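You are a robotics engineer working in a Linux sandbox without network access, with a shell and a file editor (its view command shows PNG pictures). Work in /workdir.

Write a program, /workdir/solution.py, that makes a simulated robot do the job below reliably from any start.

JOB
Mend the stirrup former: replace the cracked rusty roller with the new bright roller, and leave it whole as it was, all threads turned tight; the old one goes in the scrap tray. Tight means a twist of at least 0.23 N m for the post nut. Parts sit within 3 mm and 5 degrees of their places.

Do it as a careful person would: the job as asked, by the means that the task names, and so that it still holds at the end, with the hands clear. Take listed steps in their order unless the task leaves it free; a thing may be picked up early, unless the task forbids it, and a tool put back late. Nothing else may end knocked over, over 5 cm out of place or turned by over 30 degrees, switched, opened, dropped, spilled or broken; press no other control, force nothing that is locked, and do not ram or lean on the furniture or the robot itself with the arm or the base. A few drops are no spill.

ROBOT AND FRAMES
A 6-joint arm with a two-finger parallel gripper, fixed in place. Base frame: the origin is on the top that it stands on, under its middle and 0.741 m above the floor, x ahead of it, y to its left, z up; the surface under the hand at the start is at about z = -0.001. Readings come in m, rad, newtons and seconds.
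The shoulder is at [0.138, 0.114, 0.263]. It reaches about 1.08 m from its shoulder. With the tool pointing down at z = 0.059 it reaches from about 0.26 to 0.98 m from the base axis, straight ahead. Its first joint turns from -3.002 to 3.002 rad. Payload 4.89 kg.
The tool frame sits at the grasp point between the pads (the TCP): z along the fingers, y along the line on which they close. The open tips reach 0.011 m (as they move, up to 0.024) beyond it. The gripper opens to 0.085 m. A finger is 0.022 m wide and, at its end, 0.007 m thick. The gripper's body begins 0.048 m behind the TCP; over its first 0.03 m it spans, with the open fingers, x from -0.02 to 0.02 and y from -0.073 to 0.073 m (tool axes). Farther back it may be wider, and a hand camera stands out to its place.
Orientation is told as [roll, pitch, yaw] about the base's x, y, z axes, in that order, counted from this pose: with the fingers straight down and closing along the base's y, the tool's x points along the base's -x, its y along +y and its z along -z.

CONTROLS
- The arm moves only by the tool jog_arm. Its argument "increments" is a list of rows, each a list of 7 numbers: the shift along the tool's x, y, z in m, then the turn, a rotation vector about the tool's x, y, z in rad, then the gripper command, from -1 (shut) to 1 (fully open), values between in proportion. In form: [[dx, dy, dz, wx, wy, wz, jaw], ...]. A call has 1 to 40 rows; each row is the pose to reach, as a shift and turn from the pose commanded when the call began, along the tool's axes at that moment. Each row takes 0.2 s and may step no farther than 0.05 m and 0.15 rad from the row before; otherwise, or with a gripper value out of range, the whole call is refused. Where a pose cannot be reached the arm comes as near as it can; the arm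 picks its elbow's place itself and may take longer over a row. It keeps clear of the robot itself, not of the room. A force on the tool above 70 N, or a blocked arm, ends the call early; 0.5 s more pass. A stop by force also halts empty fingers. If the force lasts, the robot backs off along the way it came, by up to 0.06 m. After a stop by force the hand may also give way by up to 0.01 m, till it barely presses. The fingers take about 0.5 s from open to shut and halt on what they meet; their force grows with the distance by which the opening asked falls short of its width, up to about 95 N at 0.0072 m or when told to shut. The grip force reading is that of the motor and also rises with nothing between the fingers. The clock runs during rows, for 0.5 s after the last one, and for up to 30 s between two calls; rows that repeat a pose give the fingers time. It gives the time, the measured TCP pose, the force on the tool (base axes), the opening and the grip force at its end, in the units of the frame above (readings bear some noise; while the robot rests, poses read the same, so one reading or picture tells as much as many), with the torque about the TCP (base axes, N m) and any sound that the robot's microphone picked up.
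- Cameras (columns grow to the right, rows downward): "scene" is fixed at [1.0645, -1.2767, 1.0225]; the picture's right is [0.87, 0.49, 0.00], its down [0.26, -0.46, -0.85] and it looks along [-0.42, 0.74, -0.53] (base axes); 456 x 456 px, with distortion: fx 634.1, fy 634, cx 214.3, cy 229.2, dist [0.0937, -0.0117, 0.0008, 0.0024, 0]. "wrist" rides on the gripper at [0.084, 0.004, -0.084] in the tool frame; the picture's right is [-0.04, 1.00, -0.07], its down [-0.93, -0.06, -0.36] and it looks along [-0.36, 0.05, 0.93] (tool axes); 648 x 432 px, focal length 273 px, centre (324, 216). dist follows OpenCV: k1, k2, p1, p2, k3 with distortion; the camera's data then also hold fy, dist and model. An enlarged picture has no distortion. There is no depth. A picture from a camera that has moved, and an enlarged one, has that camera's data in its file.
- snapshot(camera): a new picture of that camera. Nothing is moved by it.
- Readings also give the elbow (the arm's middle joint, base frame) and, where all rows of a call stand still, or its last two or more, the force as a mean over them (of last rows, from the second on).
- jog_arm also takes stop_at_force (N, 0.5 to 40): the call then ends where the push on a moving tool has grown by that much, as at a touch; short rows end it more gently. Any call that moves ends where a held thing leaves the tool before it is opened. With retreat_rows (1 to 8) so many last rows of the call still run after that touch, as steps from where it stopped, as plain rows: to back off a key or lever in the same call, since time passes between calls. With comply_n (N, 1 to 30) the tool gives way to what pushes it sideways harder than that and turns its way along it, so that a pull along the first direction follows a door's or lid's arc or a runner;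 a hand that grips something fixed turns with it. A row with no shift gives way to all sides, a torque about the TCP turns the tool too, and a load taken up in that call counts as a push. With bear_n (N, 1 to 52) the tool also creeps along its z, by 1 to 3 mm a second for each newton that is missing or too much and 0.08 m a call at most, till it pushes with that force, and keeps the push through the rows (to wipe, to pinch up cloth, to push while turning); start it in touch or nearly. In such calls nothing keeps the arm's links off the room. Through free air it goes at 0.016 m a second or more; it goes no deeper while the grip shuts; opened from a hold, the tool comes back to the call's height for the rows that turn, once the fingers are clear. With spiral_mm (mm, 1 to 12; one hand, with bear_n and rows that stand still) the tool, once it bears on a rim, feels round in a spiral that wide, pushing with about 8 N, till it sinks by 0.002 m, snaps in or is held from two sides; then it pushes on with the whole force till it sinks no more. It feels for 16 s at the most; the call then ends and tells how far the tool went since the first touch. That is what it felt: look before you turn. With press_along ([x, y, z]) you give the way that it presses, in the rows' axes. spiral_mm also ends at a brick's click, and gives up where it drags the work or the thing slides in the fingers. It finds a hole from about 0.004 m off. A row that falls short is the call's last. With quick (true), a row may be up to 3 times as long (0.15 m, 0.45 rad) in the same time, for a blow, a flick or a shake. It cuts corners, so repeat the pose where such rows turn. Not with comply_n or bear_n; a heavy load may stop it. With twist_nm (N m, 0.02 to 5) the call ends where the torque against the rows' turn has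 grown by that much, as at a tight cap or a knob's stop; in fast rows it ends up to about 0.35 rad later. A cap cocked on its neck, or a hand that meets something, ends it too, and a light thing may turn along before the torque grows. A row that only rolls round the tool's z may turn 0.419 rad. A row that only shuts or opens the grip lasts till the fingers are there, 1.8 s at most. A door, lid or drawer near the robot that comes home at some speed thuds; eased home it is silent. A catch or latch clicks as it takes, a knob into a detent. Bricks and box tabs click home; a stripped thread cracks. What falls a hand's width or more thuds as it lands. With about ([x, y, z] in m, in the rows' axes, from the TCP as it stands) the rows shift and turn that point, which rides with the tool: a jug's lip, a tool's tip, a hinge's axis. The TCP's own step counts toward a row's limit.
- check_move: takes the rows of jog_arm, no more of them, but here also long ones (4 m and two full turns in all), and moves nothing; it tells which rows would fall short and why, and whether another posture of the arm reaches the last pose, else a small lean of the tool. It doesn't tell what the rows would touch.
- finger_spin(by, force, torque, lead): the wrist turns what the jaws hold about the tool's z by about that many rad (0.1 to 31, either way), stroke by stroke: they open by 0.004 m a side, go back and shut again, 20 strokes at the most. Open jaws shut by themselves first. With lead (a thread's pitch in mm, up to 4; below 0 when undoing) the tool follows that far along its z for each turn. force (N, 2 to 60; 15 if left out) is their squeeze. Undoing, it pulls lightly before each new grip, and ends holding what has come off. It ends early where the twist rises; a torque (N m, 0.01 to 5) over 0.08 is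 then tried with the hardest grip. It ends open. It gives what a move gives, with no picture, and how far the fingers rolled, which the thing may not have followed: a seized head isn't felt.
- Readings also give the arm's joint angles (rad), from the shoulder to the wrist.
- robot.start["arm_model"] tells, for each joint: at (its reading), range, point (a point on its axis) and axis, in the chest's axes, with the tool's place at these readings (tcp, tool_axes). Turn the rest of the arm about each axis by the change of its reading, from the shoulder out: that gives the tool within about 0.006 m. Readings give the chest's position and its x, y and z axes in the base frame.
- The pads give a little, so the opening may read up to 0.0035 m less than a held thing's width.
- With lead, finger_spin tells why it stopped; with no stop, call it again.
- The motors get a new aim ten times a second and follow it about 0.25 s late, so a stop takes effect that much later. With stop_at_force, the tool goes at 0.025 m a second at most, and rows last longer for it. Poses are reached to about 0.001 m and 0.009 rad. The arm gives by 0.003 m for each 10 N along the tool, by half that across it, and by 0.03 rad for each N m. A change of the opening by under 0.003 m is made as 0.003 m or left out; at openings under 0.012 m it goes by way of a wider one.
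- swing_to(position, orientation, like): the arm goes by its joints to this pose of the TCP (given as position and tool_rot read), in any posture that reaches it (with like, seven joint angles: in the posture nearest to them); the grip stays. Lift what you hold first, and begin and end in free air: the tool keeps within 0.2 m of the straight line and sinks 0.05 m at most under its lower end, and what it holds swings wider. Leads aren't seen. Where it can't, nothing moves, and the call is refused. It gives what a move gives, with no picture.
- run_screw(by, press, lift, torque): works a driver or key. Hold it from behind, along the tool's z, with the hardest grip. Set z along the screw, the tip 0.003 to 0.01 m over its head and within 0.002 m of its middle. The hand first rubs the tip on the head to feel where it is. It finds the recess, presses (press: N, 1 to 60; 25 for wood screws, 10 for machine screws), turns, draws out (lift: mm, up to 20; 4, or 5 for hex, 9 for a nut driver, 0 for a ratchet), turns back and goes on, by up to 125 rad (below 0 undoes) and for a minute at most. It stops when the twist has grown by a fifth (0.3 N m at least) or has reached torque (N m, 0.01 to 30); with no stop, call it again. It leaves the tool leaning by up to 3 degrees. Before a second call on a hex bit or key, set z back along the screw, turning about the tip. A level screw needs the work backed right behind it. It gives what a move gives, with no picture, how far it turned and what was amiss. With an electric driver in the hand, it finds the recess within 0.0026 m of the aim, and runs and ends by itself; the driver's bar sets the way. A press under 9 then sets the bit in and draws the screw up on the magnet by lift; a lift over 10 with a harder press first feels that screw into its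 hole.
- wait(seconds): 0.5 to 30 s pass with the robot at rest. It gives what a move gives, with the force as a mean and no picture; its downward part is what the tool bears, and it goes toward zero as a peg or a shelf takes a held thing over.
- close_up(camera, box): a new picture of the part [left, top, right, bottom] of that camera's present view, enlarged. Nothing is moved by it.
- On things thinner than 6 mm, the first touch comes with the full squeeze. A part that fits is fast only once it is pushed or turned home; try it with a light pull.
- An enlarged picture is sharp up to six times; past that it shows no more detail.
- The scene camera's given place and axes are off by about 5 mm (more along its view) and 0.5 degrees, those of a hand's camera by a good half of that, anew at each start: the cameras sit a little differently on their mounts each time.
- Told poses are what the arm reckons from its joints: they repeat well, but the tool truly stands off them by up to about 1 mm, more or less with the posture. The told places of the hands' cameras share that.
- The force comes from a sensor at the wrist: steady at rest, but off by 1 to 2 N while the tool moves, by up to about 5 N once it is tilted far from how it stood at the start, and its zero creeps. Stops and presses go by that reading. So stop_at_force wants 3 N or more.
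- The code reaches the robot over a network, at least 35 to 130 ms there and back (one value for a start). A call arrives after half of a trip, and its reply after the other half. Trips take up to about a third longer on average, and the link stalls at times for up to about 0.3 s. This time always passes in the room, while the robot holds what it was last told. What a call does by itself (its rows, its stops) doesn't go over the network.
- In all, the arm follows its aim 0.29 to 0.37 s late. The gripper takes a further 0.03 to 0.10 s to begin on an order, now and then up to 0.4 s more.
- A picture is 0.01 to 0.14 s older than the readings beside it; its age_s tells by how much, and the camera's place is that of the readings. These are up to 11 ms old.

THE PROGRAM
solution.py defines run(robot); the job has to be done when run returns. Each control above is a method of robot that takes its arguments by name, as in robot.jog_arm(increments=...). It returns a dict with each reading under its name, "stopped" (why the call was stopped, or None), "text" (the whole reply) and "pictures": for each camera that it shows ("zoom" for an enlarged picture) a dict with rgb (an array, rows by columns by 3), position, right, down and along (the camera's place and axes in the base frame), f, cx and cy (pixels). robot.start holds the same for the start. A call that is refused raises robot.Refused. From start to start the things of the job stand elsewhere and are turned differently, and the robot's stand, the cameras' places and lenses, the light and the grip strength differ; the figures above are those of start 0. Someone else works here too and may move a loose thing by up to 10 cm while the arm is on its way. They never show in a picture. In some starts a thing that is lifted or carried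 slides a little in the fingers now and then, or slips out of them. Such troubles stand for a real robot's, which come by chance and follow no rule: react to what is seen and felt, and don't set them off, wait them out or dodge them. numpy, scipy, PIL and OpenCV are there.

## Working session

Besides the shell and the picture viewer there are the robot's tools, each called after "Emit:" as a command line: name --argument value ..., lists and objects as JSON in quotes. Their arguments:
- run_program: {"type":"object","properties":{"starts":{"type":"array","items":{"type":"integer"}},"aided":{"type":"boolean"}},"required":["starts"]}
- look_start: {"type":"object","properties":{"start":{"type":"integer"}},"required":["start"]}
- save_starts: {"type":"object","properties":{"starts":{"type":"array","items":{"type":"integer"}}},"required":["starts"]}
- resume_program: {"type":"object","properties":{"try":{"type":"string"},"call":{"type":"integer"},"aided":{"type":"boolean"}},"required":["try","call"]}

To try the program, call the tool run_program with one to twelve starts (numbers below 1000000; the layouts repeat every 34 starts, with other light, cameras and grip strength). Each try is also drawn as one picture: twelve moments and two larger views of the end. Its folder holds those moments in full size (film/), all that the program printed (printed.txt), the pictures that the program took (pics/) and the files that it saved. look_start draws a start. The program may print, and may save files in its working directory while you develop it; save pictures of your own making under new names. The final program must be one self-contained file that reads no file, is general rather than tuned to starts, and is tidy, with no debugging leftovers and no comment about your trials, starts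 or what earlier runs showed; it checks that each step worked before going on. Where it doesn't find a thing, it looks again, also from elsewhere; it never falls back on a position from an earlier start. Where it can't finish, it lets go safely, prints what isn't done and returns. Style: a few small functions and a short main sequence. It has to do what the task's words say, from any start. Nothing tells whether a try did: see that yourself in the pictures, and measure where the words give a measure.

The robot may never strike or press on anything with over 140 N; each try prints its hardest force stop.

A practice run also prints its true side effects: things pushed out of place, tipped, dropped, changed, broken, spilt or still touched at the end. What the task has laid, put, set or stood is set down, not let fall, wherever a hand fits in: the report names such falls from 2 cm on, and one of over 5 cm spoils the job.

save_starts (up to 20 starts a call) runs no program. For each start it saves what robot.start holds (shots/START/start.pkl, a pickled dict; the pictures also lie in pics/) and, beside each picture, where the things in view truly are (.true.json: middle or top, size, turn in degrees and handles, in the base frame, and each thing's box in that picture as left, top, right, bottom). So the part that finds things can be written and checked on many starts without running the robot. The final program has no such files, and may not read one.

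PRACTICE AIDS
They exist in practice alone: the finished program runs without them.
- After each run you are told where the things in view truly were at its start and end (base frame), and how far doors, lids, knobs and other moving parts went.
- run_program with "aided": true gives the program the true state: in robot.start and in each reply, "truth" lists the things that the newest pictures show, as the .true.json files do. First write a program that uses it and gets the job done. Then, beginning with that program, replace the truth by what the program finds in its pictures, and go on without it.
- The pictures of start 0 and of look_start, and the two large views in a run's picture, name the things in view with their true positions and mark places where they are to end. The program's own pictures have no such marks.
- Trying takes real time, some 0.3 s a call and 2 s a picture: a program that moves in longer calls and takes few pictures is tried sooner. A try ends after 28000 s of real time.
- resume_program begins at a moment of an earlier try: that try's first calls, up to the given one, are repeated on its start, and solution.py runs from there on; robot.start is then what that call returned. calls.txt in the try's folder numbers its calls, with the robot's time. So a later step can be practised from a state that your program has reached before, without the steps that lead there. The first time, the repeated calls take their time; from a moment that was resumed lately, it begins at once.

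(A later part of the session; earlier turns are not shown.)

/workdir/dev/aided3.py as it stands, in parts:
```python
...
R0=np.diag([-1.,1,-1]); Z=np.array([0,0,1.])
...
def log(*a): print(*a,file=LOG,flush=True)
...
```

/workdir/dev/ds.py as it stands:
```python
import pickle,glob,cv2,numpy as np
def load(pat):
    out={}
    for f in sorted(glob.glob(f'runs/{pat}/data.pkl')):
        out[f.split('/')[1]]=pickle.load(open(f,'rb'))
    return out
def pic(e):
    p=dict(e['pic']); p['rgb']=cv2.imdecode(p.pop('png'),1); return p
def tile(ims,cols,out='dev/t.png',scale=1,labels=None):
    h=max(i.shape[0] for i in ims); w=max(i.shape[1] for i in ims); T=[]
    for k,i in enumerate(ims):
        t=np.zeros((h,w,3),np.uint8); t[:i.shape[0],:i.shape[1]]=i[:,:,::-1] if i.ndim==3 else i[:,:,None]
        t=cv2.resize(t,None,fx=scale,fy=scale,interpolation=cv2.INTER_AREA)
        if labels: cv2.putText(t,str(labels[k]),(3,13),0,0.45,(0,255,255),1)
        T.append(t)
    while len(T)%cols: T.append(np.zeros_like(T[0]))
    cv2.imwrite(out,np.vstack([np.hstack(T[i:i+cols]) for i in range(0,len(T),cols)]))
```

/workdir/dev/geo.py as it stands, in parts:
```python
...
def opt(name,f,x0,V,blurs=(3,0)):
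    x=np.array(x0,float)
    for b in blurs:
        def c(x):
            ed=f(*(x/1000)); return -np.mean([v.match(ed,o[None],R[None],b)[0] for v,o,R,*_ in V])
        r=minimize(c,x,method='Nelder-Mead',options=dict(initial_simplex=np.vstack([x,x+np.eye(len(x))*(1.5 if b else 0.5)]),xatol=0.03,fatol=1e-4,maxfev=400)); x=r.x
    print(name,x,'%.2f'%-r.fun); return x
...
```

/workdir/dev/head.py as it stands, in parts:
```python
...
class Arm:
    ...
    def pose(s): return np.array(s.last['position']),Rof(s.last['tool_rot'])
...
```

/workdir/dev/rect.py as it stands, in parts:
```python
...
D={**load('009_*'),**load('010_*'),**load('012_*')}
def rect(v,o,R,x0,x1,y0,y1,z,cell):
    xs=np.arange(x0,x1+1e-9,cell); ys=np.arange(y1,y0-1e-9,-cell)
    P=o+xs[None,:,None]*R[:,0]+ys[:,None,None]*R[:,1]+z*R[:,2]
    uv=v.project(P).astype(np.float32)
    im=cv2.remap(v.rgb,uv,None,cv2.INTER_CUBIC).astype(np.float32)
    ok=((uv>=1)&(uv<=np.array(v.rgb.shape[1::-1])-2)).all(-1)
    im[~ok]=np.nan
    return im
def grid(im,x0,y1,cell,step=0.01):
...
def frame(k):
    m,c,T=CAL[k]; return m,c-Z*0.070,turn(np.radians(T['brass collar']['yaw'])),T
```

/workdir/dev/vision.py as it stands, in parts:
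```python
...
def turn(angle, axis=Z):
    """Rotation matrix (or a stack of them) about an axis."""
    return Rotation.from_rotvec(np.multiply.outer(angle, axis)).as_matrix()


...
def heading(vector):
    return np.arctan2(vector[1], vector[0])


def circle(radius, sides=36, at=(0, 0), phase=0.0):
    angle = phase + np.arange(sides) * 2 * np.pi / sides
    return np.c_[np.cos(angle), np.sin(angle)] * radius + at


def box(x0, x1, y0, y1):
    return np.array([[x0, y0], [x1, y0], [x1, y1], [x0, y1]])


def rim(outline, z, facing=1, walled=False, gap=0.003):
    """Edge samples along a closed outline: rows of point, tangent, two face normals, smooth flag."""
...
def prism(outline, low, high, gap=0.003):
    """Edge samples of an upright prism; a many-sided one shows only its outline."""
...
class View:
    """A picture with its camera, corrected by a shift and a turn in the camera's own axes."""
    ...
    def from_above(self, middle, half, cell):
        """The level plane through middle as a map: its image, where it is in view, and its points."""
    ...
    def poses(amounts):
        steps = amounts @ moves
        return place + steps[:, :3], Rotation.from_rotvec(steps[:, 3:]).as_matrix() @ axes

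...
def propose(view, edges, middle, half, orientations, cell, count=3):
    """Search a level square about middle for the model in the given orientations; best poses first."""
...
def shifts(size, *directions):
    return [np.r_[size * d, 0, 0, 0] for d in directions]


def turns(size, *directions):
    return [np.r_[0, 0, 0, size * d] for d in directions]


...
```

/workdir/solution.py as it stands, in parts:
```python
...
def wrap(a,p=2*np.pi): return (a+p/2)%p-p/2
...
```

View /workdir/dev/t.png

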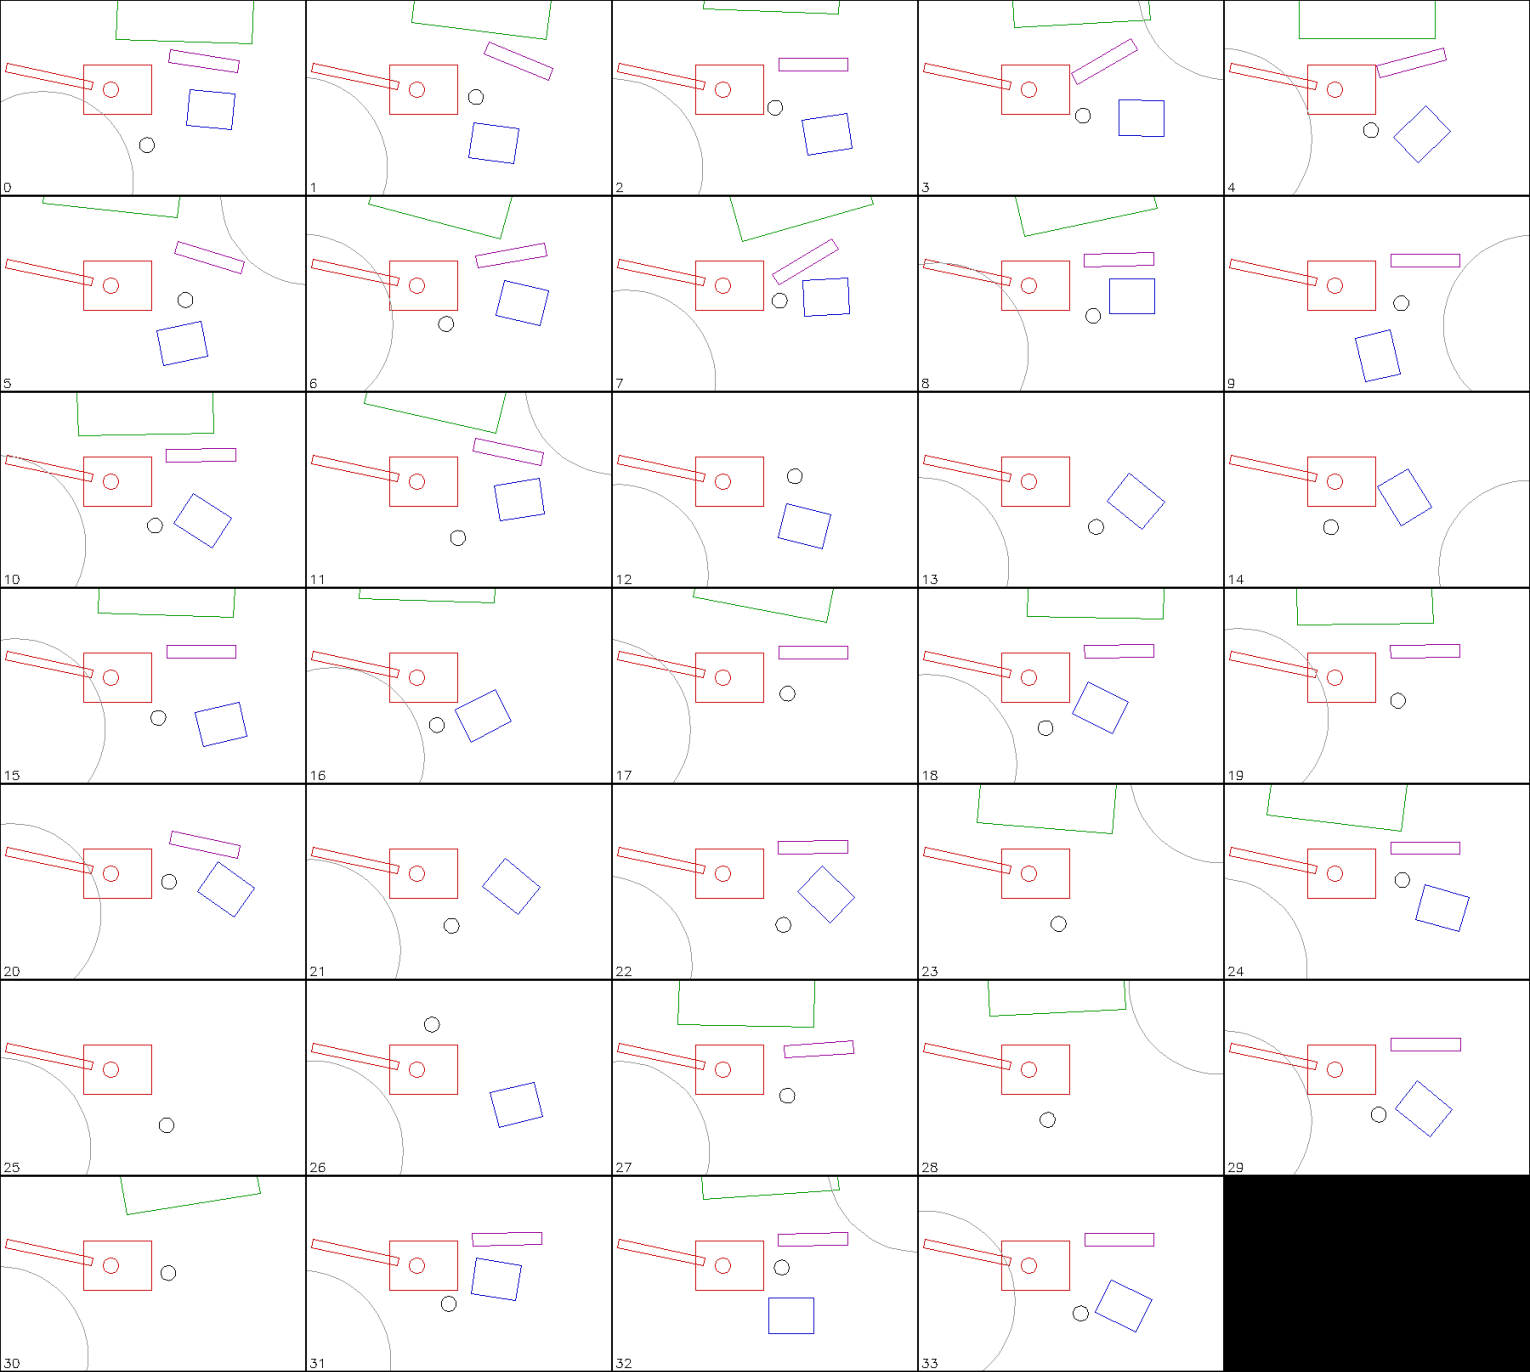

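```bash
cd /workdir; cat > dev/models.py <<'E'
from vision import *


def sleeve(radius, bore, height, bevel):
    """Edge samples of a chamfered round part with a bevelled bore, about its middle."""
    top = height / 2
    faces = [rim(circle(r, n), side * z, side, gap=1) for side in (1, -1)
             for r, z, n in ((radius - 0.001, top, 36), (bore + bevel, top, 18), (bore, top - bevel, 18))]
    return np.vstack([prism(circle(radius), 0.001 - top, top - 0.001, 0.004), *faces])


ROLLER_EDGES = sleeve(0.023, 0.0103, 0.032, 0.0015)
COLLAR_EDGES = sleeve(0.018, 0.0053, 0.012, 0.001)
LEVER = box(-0.186, -0.058, -0.0135, 0.0135) @ turn(-0.206)[:2, :2].T
FORMER_EDGES = np.vstack([
    rim(box(-0.0844, 0.1246, -0.0746, 0.0746), 0.011, gap=0.008),
    rim(circle(0.062), 0.0205, gap=1),
    rim(box(0.0685, 0.1148, -0.0476, -0.0176), 0.0125, gap=0.008),
    rim(box(0.0746, 0.115, 0.0315, 0.056), 0.044, gap=0.008),
    rim(circle(0.013, 12, (-0.008, 0.045)), 0.046, gap=1),
    rim(LEVER, 0.023, gap=0.008),
    rim(circle(0.018, 18), 0.065, gap=1)])
TRAY_EDGES = np.vstack([prism(box(-0.07, 0.07, -0.055, 0.055), -0.0175, 0.0175, 0.008)])
E
cat > dev/t_red.py <<'E'
import sys,json,time; sys.path.insert(0,'dev')
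from ds import *; from models import *
def redness(view):
    image,inside,points=view.from_above(np.array([0.3,0,0.01]),0.8,0.005)
    r,g,b=np.moveaxis(image.astype(np.float32)+8,-1,0)
    red=np.log(r/np.maximum(g,b))*inside
    return cv2.GaussianBlur(red**2*(red>0),(0,0),10),points
ims=[]
for s in range(54):
    st=pickle.load(open(f'shots/{s}/start.pkl','rb'))
    T={}
    for c in('scene','wrist'):
        for t in json.load(open(f'shots/{s}/pics/000_{c}.true.json'))['things']: T.setdefault(t['name'],t)
    k=[n for n in('brass collar','cracked rusty roller','post nut') if n in T][0]
    o=np.array(T[k]['centre'])
    m,P=redness(View(st['pictures']['scene']))
    r=np.hypot(P[...,0],P[...,1]); m[(r<0.28)|(r>0.85)]=-1
    out=[]
    for j in range(3):
        at=np.unravel_index(m.argmax(),m.shape); out.append((round(float(np.linalg.norm((P[at]-o)[:2])),2),round(float(m[at]),2)))
        m[np.linalg.norm(P-P[at],axis=-1)<0.2]=-1
    print(s,out,end=' | ' if s%2==0 else '\n')
E
python3 dev/t_red.py
```

```text
0 [(0.08, 0.36), (0.15, 0.18), (0.54, 0.12)] | 1 [(0.08, 0.18), (0.12, 0.15), (0.17, 0.03)]
2 [(0.07, 0.27), (0.13, 0.25), (0.16, 0.06)] | 3 [(0.09, 0.35), (0.11, 0.3), (0.16, 0.08)]
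4 [(0.08, 0.15), (0.19, 0.09), (0.34, 0.07)] | 5 [(0.08, 0.28), (0.12, 0.25), (0.49, 0.06)]
6 [(0.1, 0.42), (0.11, 0.27), (0.64, 0.07)] | 7 [(0.1, 0.4), (0.1, 0.22), (0.38, 0.06)]
8 [(0.06, 0.4), (0.15, 0.3), (0.41, 0.06)] | 9 [(0.1, 0.28), (0.11, 0.21), (0.26, 0.12)]
10 [(0.08, 0.32), (0.12, 0.26), (0.17, 0.1)] | 11 [(0.11, 0.24), (0.1, 0.21), (0.18, 0.13)]
12 [(0.09, 0.19), (0.11, 0.16), (0.16, 0.04)] | 13 [(0.09, 0.23), (0.11, 0.19), (0.44, 0.03)]
14 [(0.08, 0.23), (0.12, 0.17), (0.43, 0.05)] | 15 [(0.08, 0.29), (0.13, 0.24), (0.41, 0.06)]
16 [(0.09, 0.34), (0.11, 0.28), (0.17, 0.15)] | 17 [(0.08, 0.23), (0.12, 0.18), (0.43, 0.07)]
18 [(0.09, 0.45), (0.11, 0.38), (0.15, 0.11)] | 19 [(0.09, 0.45), (0.11, 0.2), (0.5, 0.09)]
20 [(0.09, 0.33), (0.12, 0.22), (0.46, 0.06)] | 21 [(0.09, 0.25), (0.11, 0.19), (0.39, 0.07)]
22 [(0.08, 0.23), (0.12, 0.18), (0.43, 0.04)] | 23 [(0.09, 0.41), (0.11, 0.33), (0.17, 0.11)]
24 [(0.09, 0.38), (0.11, 0.24), (0.59, 0.07)] | 25 [(0.1, 0.21), (0.1, 0.16), (0.35, 0.04)]
26 [(0.08, 0.28), (0.12, 0.22), (0.26, 0.07)] | 27 [(0.09, 0.28), (0.12, 0.25), (0.16, 0.04)]
28 [(0.08, 0.18), (0.12, 0.14), (0.4, 0.03)] | 29 [(0.09, 0.32), (0.11, 0.23), (0.59, 0.06)]
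30 [(0.09, 0.31), (0.11, 0.25), (0.16, 0.1)] | 31 [(0.08, 0.48), (0.12, 0.32), (0.18, 0.05)]
32 [(0.1, 0.24), (0.1, 0.19), (0.31, 0.1)] | 33 [(0.09, 0.31), (0.12, 0.25), (0.47, 0.08)]
34 [(0.07, 0.37), (0.13, 0.33), (0.19, 0.06)] | 35 [(0.08, 0.41), (0.12, 0.27), (0.17, 0.11)]
36 [(0.07, 0.43), (0.13, 0.35), (0.18, 0.11)] | 37 [(0.09, 0.23), (0.11, 0.18), (0.18, 0.04)]
38 [(0.08, 0.32), (0.12, 0.27), (0.28, 0.06)] | 39 [(0.08, 0.35), (0.12, 0.29), (0.27, 0.14)]
40 [(0.09, 0.37), (0.11, 0.29), (0.16, 0.05)] | 41 [(0.1, 0.32), (0.13, 0.13), (0.42, 0.05)]
42 [(0.06, 0.35), (0.14, 0.26), (0.18, 0.1)] | 43 [(0.09, 0.2), (0.11, 0.13), (0.17, 0.03)]
44 [(0.09, 0.31), (0.12, 0.17), (0.46, 0.06)] | 45 [(0.1, 0.29), (0.11, 0.23), (0.4, 0.07)]
46 [(0.09, 0.36), (0.11, 0.29), (0.36, 0.1)] | 47 [(0.09, 0.32), (0.11, 0.24), (0.37, 0.05)]
48 [(0.09, 0.35), (0.12, 0.25), (0.36, 0.08)] | 49 [(0.11, 0.3), (0.1, 0.22), (0.52, 0.04)]
50 [(0.09, 0.41), (0.11, 0.37), (0.27, 0.12)] | 51 [(0.08, 0.26), (0.12, 0.21), (0.16, 0.05)]
52 [(0.08, 0.19), (0.12, 0.14), (0.39, 0.05)] | 53 [(0.07, 0.2), (0.13, 0.14), (0.17, 0.07)]
```

```bash
cd /workdir; cat > dev/hand.py <<'E'
from models import *

DOWN = np.diag([-1.0, 1.0, -1.0])


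class Setback(Exception):
    """A step did not work out."""


def tool_axes(yaw, pitch=0.0):
    return turn(yaw) @ turn(pitch, Y) @ DOWN


def tip_reach(opening):
    """How far the fingertips stand beyond the TCP at this opening."""
    return np.sqrt(0.0575 ** 2 - (opening / 2 - 0.0055) ** 2) - 0.033


def easy_yaw(place):
    """The yaw at which the last joint is in the middle of its range."""
    return heading(place) - np.arcsin(0.168 / max(np.hypot(*place[:2]), 0.2))


class Hand:
    """The gripper with its camera. A pose is a place, a yaw and a pitch in the base frame."""

    def __init__(self, robot):
        self.robot, self.opening, self.load, self.mount = robot, 0.085, None, np.zeros(6)
        self.note(robot.start)

    def note(self, reply, aim=None):
        """Take in a reply; keep the commanded pose if it was reached. Tells why the call stopped."""
        joints, angles = reply["joint angles"], reply["tool_rot"]
        self.at, self.width = np.array(reply["position"]), reply["width"]
        self.axes = Rotation.from_euler("xyz", angles).as_matrix() @ DOWN
        yaw = joints[0] - joints[-1]
        self.pose = np.r_[self.at, yaw + wrap(angles[2] - yaw), angles[1]]
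        if aim is not None and not reply["stopped"] and np.linalg.norm(aim[:3] - self.at) < 0.002:
            self.pose = 0.8 * aim + 0.2 * self.pose
        reason = reply["stopped"] or ""
        if self.load and ("left the tool" in reason or self.width < self.load.width - 0.005):
            name, self.load = self.load.name, None
            raise Setback(f"the {name} slipped out of the fingers")
        return reason

    def follow(self, poses, **options):
        """Go through the poses, a row each. Tells why it stopped early, if it did."""
        jaw = float(np.clip(self.opening / 0.0425 - 1, -1, 1))
        for first in range(0, len(poses), 40):
            part, axes = poses[first:first + 40], tool_axes(*self.pose[3:])
            rows = [[*map(float, (pose[:3] - self.pose[:3]) @ axes),
                     *map(float, Rotation.from_matrix(axes.T @ tool_axes(*pose[3:])).as_rotvec()), jaw] for pose in part]
            reason = self.note(self.robot.jog_arm(increments=rows, **options), part[-1])
            if reason:
                return reason
        return ""

    def line(self, place, yaw=None, pitch=0.0, step=0.045):
        """Poses on the straight way to this one."""
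        yaw = self.pose[3] if yaw is None else easy_yaw(place) + wrap(yaw - easy_yaw(place))
        way = np.r_[place, yaw, pitch] - self.pose
        count = int(max(np.linalg.norm(way[:3]) / step, np.linalg.norm(way[3:]) / 0.135)) + 1
        return [self.pose + way * (k + 1) / count for k in range(count)]

    def move(self, *target, **how):
        reason = self.follow(self.line(*target, **how))
        if reason:
            raise Setback(f"the arm was stopped: {reason}")

    def feel(self, place, pitch=0.0, step=0.001, force=5):
        """Creep toward a place; true if something was touched on the way."""
        return bool(self.follow(self.line(place, None, pitch, step), stop_at_force=force))

    def grip(self, opening):
        self.opening = opening
        self.follow([self.pose])
E
cat > dev/wrap.py <<'E'


# ---- development logging ----
import pickle as _pk, time as _time
_LOG = open('log.txt', 'w'); _DATA = []; TRUTH = {}
def log(*a): print(*a, file=_LOG, flush=True)
class _Spy:
    def __init__(s, robot):
        s._r, s.start, s.Refused, s.n, s.last = robot, robot.start, robot.Refused, 0, robot.start
        for t in robot.start.get('truth', []): TRUTH[t['name']] = t
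    def __getattr__(s, name):
        def call(**kw):
            r = getattr(s._r, name)(**kw); s.n += 1
            k = {a: (b if a != 'increments' else '%d rows %s' % (len(b), np.round(b[-1], 4).tolist())) for a, b in kw.items()}
            for t in r.get('truth', []): TRUTH[t['name']] = t
            if 'position' in r: s.last = r
            if name in ('snapshot', 'close_up'):
                for cam, p in r['pictures'].items():
                    p = dict(p); p['png'] = cv2.imencode('.png', p.pop('rgb'))[1]
                    _DATA.append(dict(tag=str(s.n), cam=cam, pic=p, truth=dict(TRUTH), pos=s.last['position'], rot=s.last['tool_rot'], width=s.last['width']))
                log(s.n, name, k)
            else:
                log(s.n, name, k, '-> t', r.get('time_s'), 'p', r.get('position'), 'r', r.get('tool_rot'), 'F', r.get('ft_force'), 'T', r.get('torque'), 'w', r.get('width'), 'g', r.get('finger_force'), (r.get('stopped') or '')[:200])
                known = ('time_s','position','tool_rot','ft_force','torque','width','finger_force','joint angles','elbow','chest','joints allow','truth','mean force','stopped')
                for l in r['text'].split('\n'):
                    if not l.startswith(known): log('     |', l[:300])
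            return r
        return call
_run = run
def run(robot):
    try: _run(_Spy(robot))
    finally: _pk.dump(_DATA, open('data.pkl', 'wb'))
E
cat > dev/build.py <<'E'
import sys,re
src=''
for f in sys.argv[1:]:
    t=open('dev/'+f+'.py').read()
    src+=re.sub(r'^from (vision|models|hand) import \*\n','\n',t,flags=re.M)
open('solution.py','w').write(src)
E
cat > dev/x_span.py <<'E'
from hand import *
def run(robot):
    h=Hand(robot); h.move(h.at*[1,1,0]+Z*0.33)
    robot.snapshot(camera='scene')
    T=TRUTH; z0=T['bright roller']['foot_top_z'][0]
    c=np.array(T['post nut']['centre']); s=T['combination spanner']; sp=np.array(s['centre']); sy=np.radians(s['yaw']); u=turn(sy)[:,0]; n=turn(sy)[:,1]
    h.move(sp*[1,1,0]+Z*0.33,sy+np.pi/2)
    # side views
    h.move(sp-n*0.03+Z*0.09,sy+np.pi/2,-0.6); robot.snapshot(camera='wrist')
    h.move(sp-n*0.0+u*0.08+Z*0.07,sy+np.pi/2,-0.5); robot.snapshot(camera='wrist'); robot.close_up(camera='wrist',box=[162,108,486,324])
    h.move(sp+Z*0.15,sy+np.pi)
    g=sp+u*0.02; h.opening=0.04
    h.move(g+Z*0.08); robot.snapshot(camera='wrist')
    z=z0+0.0165+tip_reach(0.017)
    h.move(g*[1,1,0]+Z*(z+0.015)); h.feel(g*[1,1,0]+Z*z); h.grip(0)
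    h.move(h.pose[:3]+Z*0.09,step=0.015); robot.snapshot(camera='wrist'); log(T['combination spanner'])
    robot.close_up(camera='wrist',box=[204,0,444,160])
E
python3 dev/build.py vision models hand x_span wrap
```

```text
(no output)
```

Emit:
run_program --starts '[8]' --aided true

```text
start 8: the program ran to its end; ended at 20 s after 17 calls; force stops 0; side effects: mend spanner is still touched; picture: runs/013_start8/film.png
truly, at the start (base frame, m): bright roller middle [0.403, -0.288, 0.013], turned 131.0 degrees; brass collar middle [0.343, -0.076, 0.057], turned -49.0 degrees; post nut middle [0.343, -0.076, 0.067], turned -49.0 degrees; cracked rusty roller middle [0.343, -0.076, 0.034], turned -49.0 degrees; mend tray top [0.528, -0.339, 0.001], turned -49.0 degrees; leaflet middle [0.675, -0.014, 0.13], turned -37.0 degrees; combination spanner middle [0.587, -0.234, 0.016], turned -48.0 degrees; stirrup former lever middle [0.3, 0.008, 0.016], turned to 0.0 degrees (shut 0.0, open 100.0); scrap tray middle [0.528, -0.339, 0.014], turned -49.0 degrees
truly, at the end (base frame, m): bright roller middle [0.403, -0.288, 0.013], turned 131.0 degrees; brass collar middle [0.343, -0.076, 0.057], turned -49.0 degrees; post nut middle [0.343, -0.076, 0.067], turned -49.0 degrees; cracked rusty roller middle [0.343, -0.076, 0.034], turned -49.0 degrees; mend tray top [0.528, -0.339, 0.001], turned -49.0 degrees; combination spanner middle [0.587, -0.233, 0.105], turned -48.0 degrees; scrap tray middle [0.528, -0.339, 0.014], turned -49.0 degrees; leaflet middle [0.675, -0.014, 0.13], turned -37.0 degrees; stirrup former lever middle [0.3, 0.008, 0.016], turned to 0.0 degrees (shut 0.0, open 100.0)
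truly, parts that move: stirrup former lever turns from 0 (shut) to 100 (open) degrees: 0 at the start, 0 to 0 on the way, 0 at the end
```

```bash
cd /workdir; cat runs/013_start8/log.txt | cut -c1-260; python3 - <<'E'
import sys; sys.path.insert(0,'dev')
from ds import *
E=load('013_*')['013_start8']
tile([pic(e)['rgb'] for e in E[1:]],2)
E
```

```text
1 jog_arm {'increments': '1 rows [0.0, 0.0, -0.0174, -0.0, -0.002, -0.0, 1.0]'} -> t 0.9 p [0.5031, -0.104, 0.3302] r [0.0, 0.0, 0.003] F [0.5, 0.3, -0.4] T [-0.08, 0.09, 0.01] w 0.0853 g 0.0 
2 snapshot {'camera': 'scene'}
3 jog_arm {'increments': '6 rows [-0.0835, -0.1305, 0.0, 0.0, 0.0, -0.73, 1.0]'} -> t 2.9 p [0.5871, -0.2342, 0.3295] r [0.002, -0.002, 0.735] F [-0.1, 0.4, 0.0] T [-0.08, 0.0, 0.0] w 0.0853 g 0.1 
4 jog_arm {'increments': '6 rows [0.0301, 0.0001, 0.2239, 0.0001, -0.5996, 0.0004, 1.0]'} -> t 4.9 p [0.5653, -0.2539, 0.1066] r [0.0, -0.604, 0.735] F [-0.4, 1.7, -0.6] T [-0.17, -0.08, -0.09] w 0.0853 g 0.1 
5 snapshot {'camera': 'wrist'}
6 jog_arm {'increments': '2 rows [-0.0133, -0.08, 0.0335, 0.0002, 0.1008, 0.0003, 1.0]'} -> t 6.1 p [0.6408, -0.2937, 0.0858] r [0.005, -0.498, 0.733] F [-0.6, 1.3, -0.5] T [-0.17, -0.09, -0.1] w 0.0853 g 0.1 
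7 snapshot {'camera': 'wrist'}
8 close_up {'camera': 'wrist', 'box': [162, 108, 486, 324]}
9 jog_arm {'increments': '13 rows [-0.0383, 0.0801, -0.0703, -0.3916, 0.3916, -1.5351, 1.0]'} -> t 9.6 p [0.5869, -0.2345, 0.1657] r [0.004, -0.004, 2.307] F [0.4, 0.2, 0.3] T [-0.04, 0.07, 0.01] w 0.0853 g 0.1 
10 jog_arm {'increments': '2 rows [0.02, -0.0001, 0.0699, 0.0, 0.0008, 0.0, -0.0588]'} -> t 11.4 p [0.6001, -0.2485, 0.0957] r [0.002, -0.002, 2.307] F [-0.1, 0.5, 1.0] T [-0.11, -0.03, 0.05] w 0.0399 g 0.1 
11 snapshot {'camera': 'wrist'}
12 jog_arm {'increments': '1 rows [0.0001, 0.0, 0.043, -0.0, 0.0004, -0.0, -0.0588]'} -> t 12.4 p [0.6009, -0.2494, 0.0537] r [0.004, -0.002, 2.307] F [0.3, 0.4, 0.4] T [-0.09, 0.05, 0.02] w 0.0399 g 0.1 
13 jog_arm {'increments': '16 rows [-0.0001, 0.0, 0.0152, 0.0, 0.0004, 0.0, -0.0588]', 'stop_at_force': 5} -> t 16.3 p [0.6009, -0.2485, 0.0381] r [0.004, -0.002, 2.307] F [0.5, 0.2, 0.8] T [-0.05, 0.07, 0.02] w 0.0399 g 0.1 
14 jog_arm {'increments': '1 rows [0.0, 0.0, 0.0, 0.0, 0.0, 0.0, -1.0]'} -> t 17.5 p [0.6009, -0.2496, 0.0383] r [0.002, 0.0, 2.307] F [0.6, 0.5, 1.5] T [-0.01, 0.13, 0.01] w 0.0189 g 29.8 
15 jog_arm {'increments': '7 rows [-0.0, 0.0, -0.09, 0.0, 0.0003, 0.0, -1.0]'} -> t 19.6 p [0.6001, -0.2486, 0.1278] r [0.004, -0.002, 2.307] F [0.1, 0.4, -1.4] T [-0.11, 0.01, 0.01] w 0.0189 g 30.1 
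16 snapshot {'camera': 'wrist'}
{'name': 'combination spanner', 'centre': [0.587, -0.233, 0.105], 'size': [0.215, 0.039, 0.011], 'yaw': -48.0, 'tilt': 1, 'foot_top_z': [0.099, 0.111], 'handles': [[0.587, -0.234, 0.105]]}
17 close_up {'camera': 'wrist', 'box': [204, 0, 444, 160]}
```

View /workdir/dev/t.png

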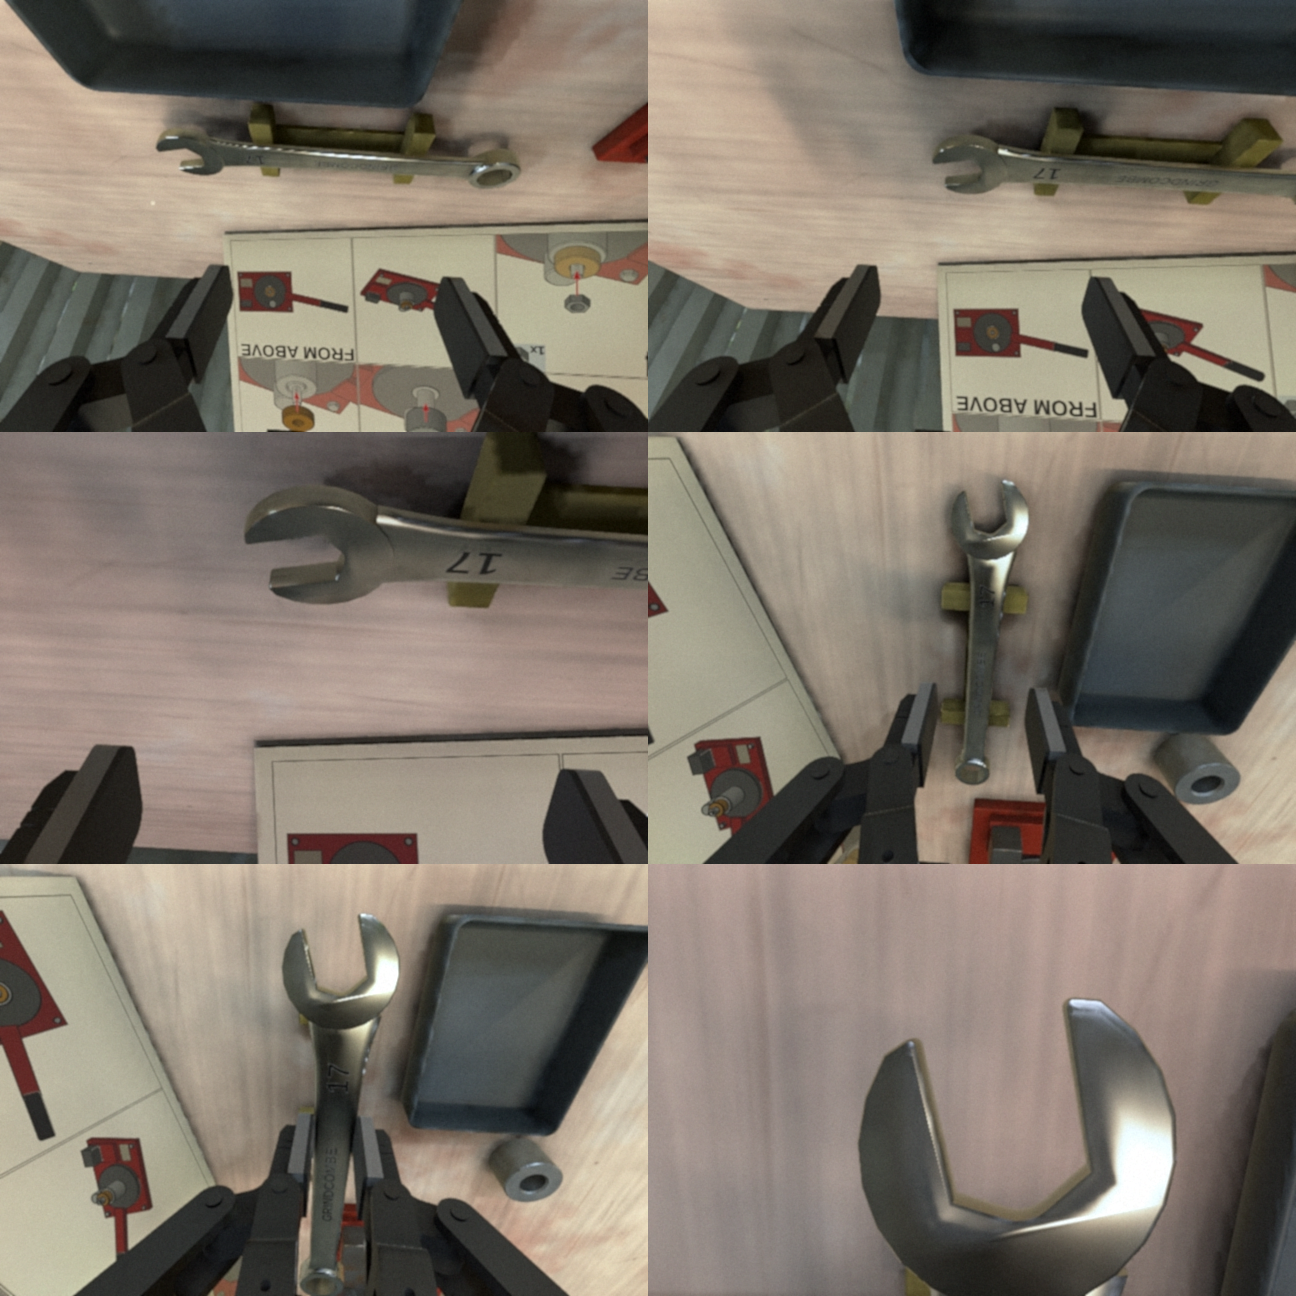

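```bash
cd /workdir; cat > dev/geo3.py <<'E'
import sys; sys.path.insert(0,'dev')
from geo import *
from models import *
E=load('013_*')['013_start8']; m,o,R0,T=frame('010_start8')
s=T['combination spanner']; p=np.array(s['centre']); R=turn(np.radians(s['yaw']))
V=[View(pic(e),m) for e in E[1:]]
def head(gap=0.0087,r=0.019,cx=-0.0027):
    a=np.radians(np.linspace(40,320,15))
    arc=np.c_[cx+r*np.cos(a),r*np.sin(a)]
    return np.vstack([arc,[[0.0135,-gap],[-0.005,-gap],[-0.0097,-0.0015],[-0.0097,0.0015],[-0.005,gap],[0.0135,gap]]])
J=turn(np.radians(15))
H=rim(head(),0,gap=0.002)
q,Q,sc=fit(V[:4],H,p+R@[0.092,0,0.002],R@J,shifts(0.002,X,Y,Z)+turns(0.03,X,Y,Z),0.002)
print('top',(q-p)@R*1000,(q-o)[2],np.degrees(Rotation.from_matrix(R.T@Q).as_rotvec()),sc)
H2=prism(head(),-0.0065,0,0.002)
opt('bottom',lambda z:prism(head(),z,0,0.002),[-6.5],[(v,q,Q) for v in V[:4]],(2,0))
ims=[grid(rect(V[2],q,Q,-0.03,0.02,-0.025,0.025,0,0.0001),-0.03,0.025,0.0001,0.005)]
q2,Q2,sc=fit(V[5:],H,q+Z*0.09,Q,shifts(0.002,X,Y,Z)+turns(0.03,X,Y,Z),0.002)
print('held',(q2-q)*1000,np.degrees(Rotation.from_matrix(R.T@Q2).as_rotvec()),sc)
im=grid(rect(V[5],q2,Q2,-0.03,0.02,-0.025,0.025,0,0.0001),-0.03,0.025,0.0001,0.005)
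cv2.polylines(im,[np.round((head()*[1,-1]+[0.03,0.025])/0.0001).astype(np.int32)],True,(0,255,0),1); ims.append(im)
r,_,sc=fit(V[:2]+V[3:4],np.vstack([rim(circle(0.0137),0),rim(circle(0.0098,12),0)]),p+R@[-0.0937,0,0.006],R,shifts(0.002,X,Y,Z),0.002)
print('ring',(r-p)@R*1000,(r-o)[2],sc,'from seat',(r-q)@Q@J.T*1000)
tile(ims,2); a=cv2.imread('dev/t.png')
g=grid(rect(V[3],q,Q@J.T,-0.21,0.02,-0.03,0.03,-0.002,0.00023),-0.21,0.03,0.00023)[:,:,::-1]
cv2.imwrite('dev/t.png',np.vstack([a[:,:1000],g[:,:1000]]))
E
python3 dev/geo3.py
```

```text
top [90.99  1.68  2.89] 0.021890219037955107 [-1.98  1.8  16.93] 0.44210134335569046
bottom [-6.52] 0.41
held [-0.03  1.85 89.76] [-1.79 -3.81 16.8 ] 0.5524174025756279
ring [-93.79   1.16   4.98] 0.023981784886255613 0.2742930816968704 from seat [-184.69    5.71   -2.7 ]
```

View /workdir/dev/t.png

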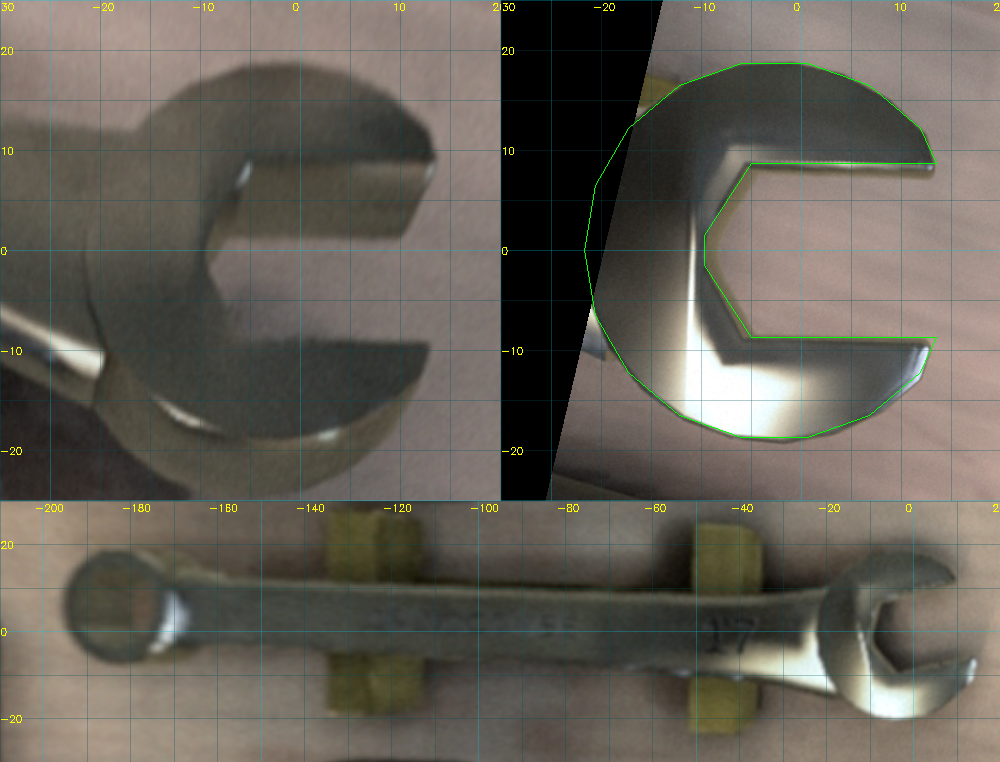

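```bash
cd /workdir; cat >> dev/models.py <<'E'
TRAY_EDGES = np.vstack([prism(box(-0.07, 0.07, -0.055, 0.055), -0.0175, 0.0175, 0.008),
                        rim(box(-0.066, 0.066, -0.051, 0.051), -0.0135, gap=0.016)])
JAW = np.vstack([circle(0.019, 18, (-0.0027, 0))[2:-1], [[0.0135, -0.0087], [-0.005, -0.0087], [-0.0097, -0.0015],
                                                        [-0.0097, 0.0015], [-0.005, 0.0087], [0.0135, 0.0087]]])
JAW_EDGES = prism(JAW, -0.00325, 0.00325, 0.002)
JAW_PLACE, JAW_AXES = np.array([0.0713, 0.0007, 0]), turn(0.28)
SHANK = np.array([[-0.1, 0.008], [-0.02, 0.0086], [0.03, 0.0096], [0.05, 0.012]])
SPANNER_EDGES = np.vstack([rim(JAW @ JAW_AXES[:2, :2].T + JAW_PLACE[:2], 0.003, gap=0.004),
                           rim(np.vstack([SHANK * [1, -1], SHANK[::-1]]), 0, gap=0.005),
                           rim(circle(0.0137, 18, (-0.1138, 0)), 0.005), rim(circle(0.0098, 12, (-0.1138, 0)), 0.005, gap=1)])
E
cat > dev/t_det.py <<'E'
import sys,time; sys.path.insert(0,'dev')
from rect import *
from models import *
np.set_printoptions(precision=2,suppress=True,linewidth=200)
def yaws(n,period=2*np.pi): return turn(np.arange(n)*period/n)
def test(name,edges,tag,orient,cell,half,z,cal=True,off=0):
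    print('==',name,tag,len(edges))
    for k,E in D.items():
        m,o,R,T=frame(k); e=[e for e in E if e['tag']==tag][0]
        v=View(pic(e),m if cal else np.zeros(6)); t=time.time()
        mid=np.array(e['pos'])*[1,1,0]+Z*(z+(o[2] if cal else -0.004))
        C=propose(v,edges,mid,half,orient,cell,3); t1=time.time()-t
        F=[fit([v],edges,p,A,shifts(cell,X,Y)+turns(0.06,Z),cell) for p,A,s in C]
        tt=(e['truth'] if name in e['truth'] else T)[name]; tr=np.array(tt['centre'])+off*turn(np.radians(tt['yaw']))[:,0]
        print(k[4:].ljust(8),' '.join('%5.1fmm %.2f>%.2f |'%(np.linalg.norm((f[0]-tr)[:2])*1e3,c[2],f[2]) for c,f in zip(C,F)),'yaw %.0f'%np.degrees(wrap(heading(F[0][1][:,0])-np.radians(tt['yaw']))),'d %.2f'%np.abs(tr-mid)[:2].max(),'%.1f %.1f s'%(t1,time.time()-t))
if __name__=='__main__':
    test('brass collar',FORMER_EDGES,'over',yaws(72),0.003,0.18,0,False)
    test('scrap tray',TRAY_EDGES,'over2',yaws(36,np.pi),0.003,0.25,0.0175)
E
python3 dev/t_det.py
```

```text
== brass collar over 230
start1     7.4mm 0.48>0.65 |  46.3mm 0.17>0.25 |  25.5mm 0.14>0.17 | yaw 0 d 0.00 0.5 0.6 s
start14    1.3mm 0.52>0.68 |  41.2mm 0.20>0.27 | 186.2mm 0.17>0.11 | yaw 0 d 0.00 0.4 0.5 s
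start26    2.2mm 0.45>0.68 |  35.2mm 0.18>0.19 |  39.8mm 0.18>0.28 | yaw 0 d 0.00 0.4 0.5 s
start3     2.3mm 0.53>0.70 |  42.2mm 0.22>0.30 |  30.7mm 0.15>0.17 | yaw -1 d 0.00 0.4 0.5 s
start5     2.7mm 0.59>0.75 |  37.1mm 0.24>0.31 |  35.1mm 0.18>0.21 | yaw -1 d 0.00 0.4 0.5 s
start9     3.6mm 0.51>0.65 |  43.1mm 0.21>0.26 |  32.2mm 0.17>0.18 | yaw -0 d 0.00 0.4 0.5 s
start1     7.4mm 0.48>0.65 |  46.3mm 0.17>0.25 |  25.5mm 0.14>0.17 | yaw 0 d 0.00 0.4 0.5 s
start10    2.4mm 0.48>0.65 |  38.1mm 0.21>0.27 |  33.4mm 0.15>0.18 | yaw -0 d 0.00 0.4 0.5 s
start11    1.8mm 0.55>0.65 |  39.8mm 0.23>0.27 |   1.7mm 0.20>0.65 | yaw -1 d 0.00 0.4 0.5 s
start14    1.3mm 0.52>0.68 |  41.4mm 0.20>0.27 | 186.8mm 0.17>0.12 | yaw 0 d 0.00 0.4 0.5 s
start2     0.9mm 0.48>0.64 |  31.0mm 0.19>0.18 |  40.1mm 0.18>0.26 | yaw -1 d 0.00 0.4 0.5 s
start4     2.1mm 0.43>0.63 |  44.2mm 0.17>0.17 |  38.8mm 0.16>0.25 | yaw -0 d 0.00 0.4 0.5 s
start5     2.6mm 0.58>0.75 |  36.9mm 0.24>0.32 |  35.4mm 0.18>0.22 | yaw -1 d 0.00 0.4 0.5 s
start6     3.9mm 0.42>0.62 |  43.0mm 0.18>0.17 |  40.8mm 0.16>0.23 | yaw 0 d 0.00 0.4 0.5 s
start7     4.2mm 0.46>0.70 |  31.3mm 0.20>0.21 |  42.4mm 0.18>0.28 | yaw -0 d 0.00 0.4 0.5 s
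start8     5.9mm 0.49>0.67 |  34.8mm 0.21>0.29 |  38.2mm 0.19>0.20 | yaw 0 d 0.00 0.4 0.5 s
start12    3.7mm 0.49>0.68 |  43.3mm 0.20>0.28 |  29.8mm 0.16>0.19 | yaw 0 d 0.00 0.4 0.5 s
start13    4.6mm 0.51>0.68 |  42.2mm 0.20>0.29 |  29.7mm 0.17>0.21 | yaw 0 d 0.00 0.4 0.5 s
start16    1.8mm 0.43>0.68 |  41.3mm 0.19>0.27 |  42.7mm 0.19>0.18 | yaw 0 d 0.00 0.4 0.5 s
start22    3.3mm 0.49>0.70 |  41.5mm 0.21>0.28 |  42.1mm 0.20>0.19 | yaw 0 d 0.00 0.4 0.5 s
start23    4.6mm 0.51>0.64 | 181.5mm 0.18>0.20 |  37.0mm 0.17>0.23 | yaw -0 d 0.00 0.4 0.5 s
start28    2.2mm 0.49>0.60 |  40.1mm 0.18>0.23 |  57.3mm 0.15>0.16 | yaw -1 d 0.00 0.4 0.5 s
start31    1.8mm 0.45>0.68 |  33.3mm 0.18>0.17 | 187.0mm 0.17>0.11 | yaw 0 d 0.00 0.4 0.5 s
start42    4.0mm 0.45>0.55 |  37.0mm 0.17>0.16 |  42.3mm 0.17>0.20 | yaw 0 d 0.00 0.4 0.5 s
start5     2.6mm 0.58>0.75 |  36.9mm 0.24>0.32 |  35.4mm 0.18>0.22 | yaw -1 d 0.00 0.4 0.5 s
start76    1.8mm 0.47>0.68 |  33.9mm 0.18>0.19 |  39.0mm 0.18>0.28 | yaw 0 d 0.00 0.4 0.5 s
== scrap tray over2 172
start1     0.5mm 0.52>0.52 | 223.1mm 0.33>0.29 | 272.1mm 0.32>0.23 | yaw -179 d 0.04 0.2 0.2 s
start14    3.5mm 0.52>0.49 | 144.0mm 0.34>0.29 | 222.4mm 0.34>0.24 | yaw 179 d 0.10 0.2 0.2 s
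start26    1.2mm 0.51>0.50 |  20.3mm 0.40>0.36 | 322.1mm 0.32>0.21 | yaw -179 d 0.10 0.2 0.2 s
start3     2.0mm 0.48>0.44 | 281.7mm 0.36>0.29 | 358.0mm 0.34>0.22 | yaw -0 d 0.14 0.2 0.2 s
start5     0.9mm 0.56>0.65 | 215.3mm 0.42>0.30 | 264.2mm 0.38>0.23 | yaw 0 d 0.03 0.2 0.2 s
start9     0.8mm 0.52>0.64 | 212.1mm 0.36>0.29 | 234.4mm 0.34>0.24 | yaw 0 d 0.07 0.2 0.2 s
start1     0.5mm 0.52>0.52 | 223.1mm 0.33>0.29 | 272.1mm 0.32>0.23 | yaw -179 d 0.04 0.2 0.2 s
start10    0.8mm 0.48>0.49 | 230.8mm 0.36>0.33 | 302.7mm 0.35>0.22 | yaw 180 d 0.08 0.2 0.2 s
start11    5.0mm 0.48>0.44 | 244.5mm 0.38>0.31 | 326.7mm 0.35>0.20 | yaw -2 d 0.12 0.2 0.2 s
start14    3.4mm 0.52>0.48 | 143.9mm 0.34>0.29 | 222.0mm 0.34>0.24 | yaw 179 d 0.10 0.2 0.2 s
start2     1.6mm 0.55>0.55 |  36.0mm 0.41>0.35 | 345.1mm 0.35>0.19 | yaw -179 d 0.10 0.2 0.2 s
start4     0.6mm 0.57>0.48 | 226.9mm 0.34>0.26 | 292.2mm 0.33>0.21 | yaw -180 d 0.06 0.2 0.2 s
start5     0.7mm 0.56>0.64 | 215.8mm 0.42>0.31 | 264.9mm 0.38>0.22 | yaw -0 d 0.03 0.2 0.2 s
start6     2.5mm 0.38>0.49 | 331.9mm 0.32>0.22 |  16.2mm 0.31>0.34 | yaw 180 d 0.15 0.2 0.2 s
start7   309.7mm 0.36>0.26 |  22.2mm 0.35>0.33 | 243.4mm 0.34>0.32 | yaw 86 d 0.17 0.2 0.2 s
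start8     4.1mm 0.41>0.49 | 245.7mm 0.40>0.36 | 313.2mm 0.37>0.25 | yaw 180 d 0.17 0.2 0.2 s
start12    1.1mm 0.52>0.57 | 217.6mm 0.39>0.40 | 273.9mm 0.36>0.31 | yaw 180 d 0.10 0.1 0.2 s
start13    1.6mm 0.48>0.46 | 259.9mm 0.41>0.40 | 327.4mm 0.38>0.30 | yaw -179 d 0.10 0.2 0.2 s
start16    1.8mm 0.53>0.54 | 223.9mm 0.37>0.31 | 168.8mm 0.36>0.41 | yaw 180 d 0.05 0.2 0.2 s
start22    1.0mm 0.47>0.51 | 250.1mm 0.43>0.39 | 314.1mm 0.37>0.31 | yaw 180 d 0.12 0.2 0.2 s
start23    1.6mm 0.47>0.43 | 140.9mm 0.42>0.38 | 202.2mm 0.38>0.32 | yaw -2 d 0.03 0.2 0.2 s
start28  169.0mm 0.37>0.40 | 213.4mm 0.37>0.32 | 228.7mm 0.33>0.31 | yaw -9 d 0.09 0.2 0.2 s
start31    1.3mm 0.55>0.51 | 171.1mm 0.39>0.41 | 237.1mm 0.36>0.32 | yaw 179 d 0.04 0.2 0.2 s
start42    2.3mm 0.50>0.48 | 244.6mm 0.39>0.44 | 311.8mm 0.37>0.32 | yaw -180 d 0.09 0.2 0.2 s
start5     2.5mm 0.56>0.67 | 221.8mm 0.48>0.44 | 270.8mm 0.42>0.33 | yaw -0 d 0.13 0.2 0.2 s
start76    1.4mm 0.48>0.48 | 244.3mm 0.39>0.41 | 312.6mm 0.37>0.32 | yaw -179 d 0.09 0.2 0.2 s
```

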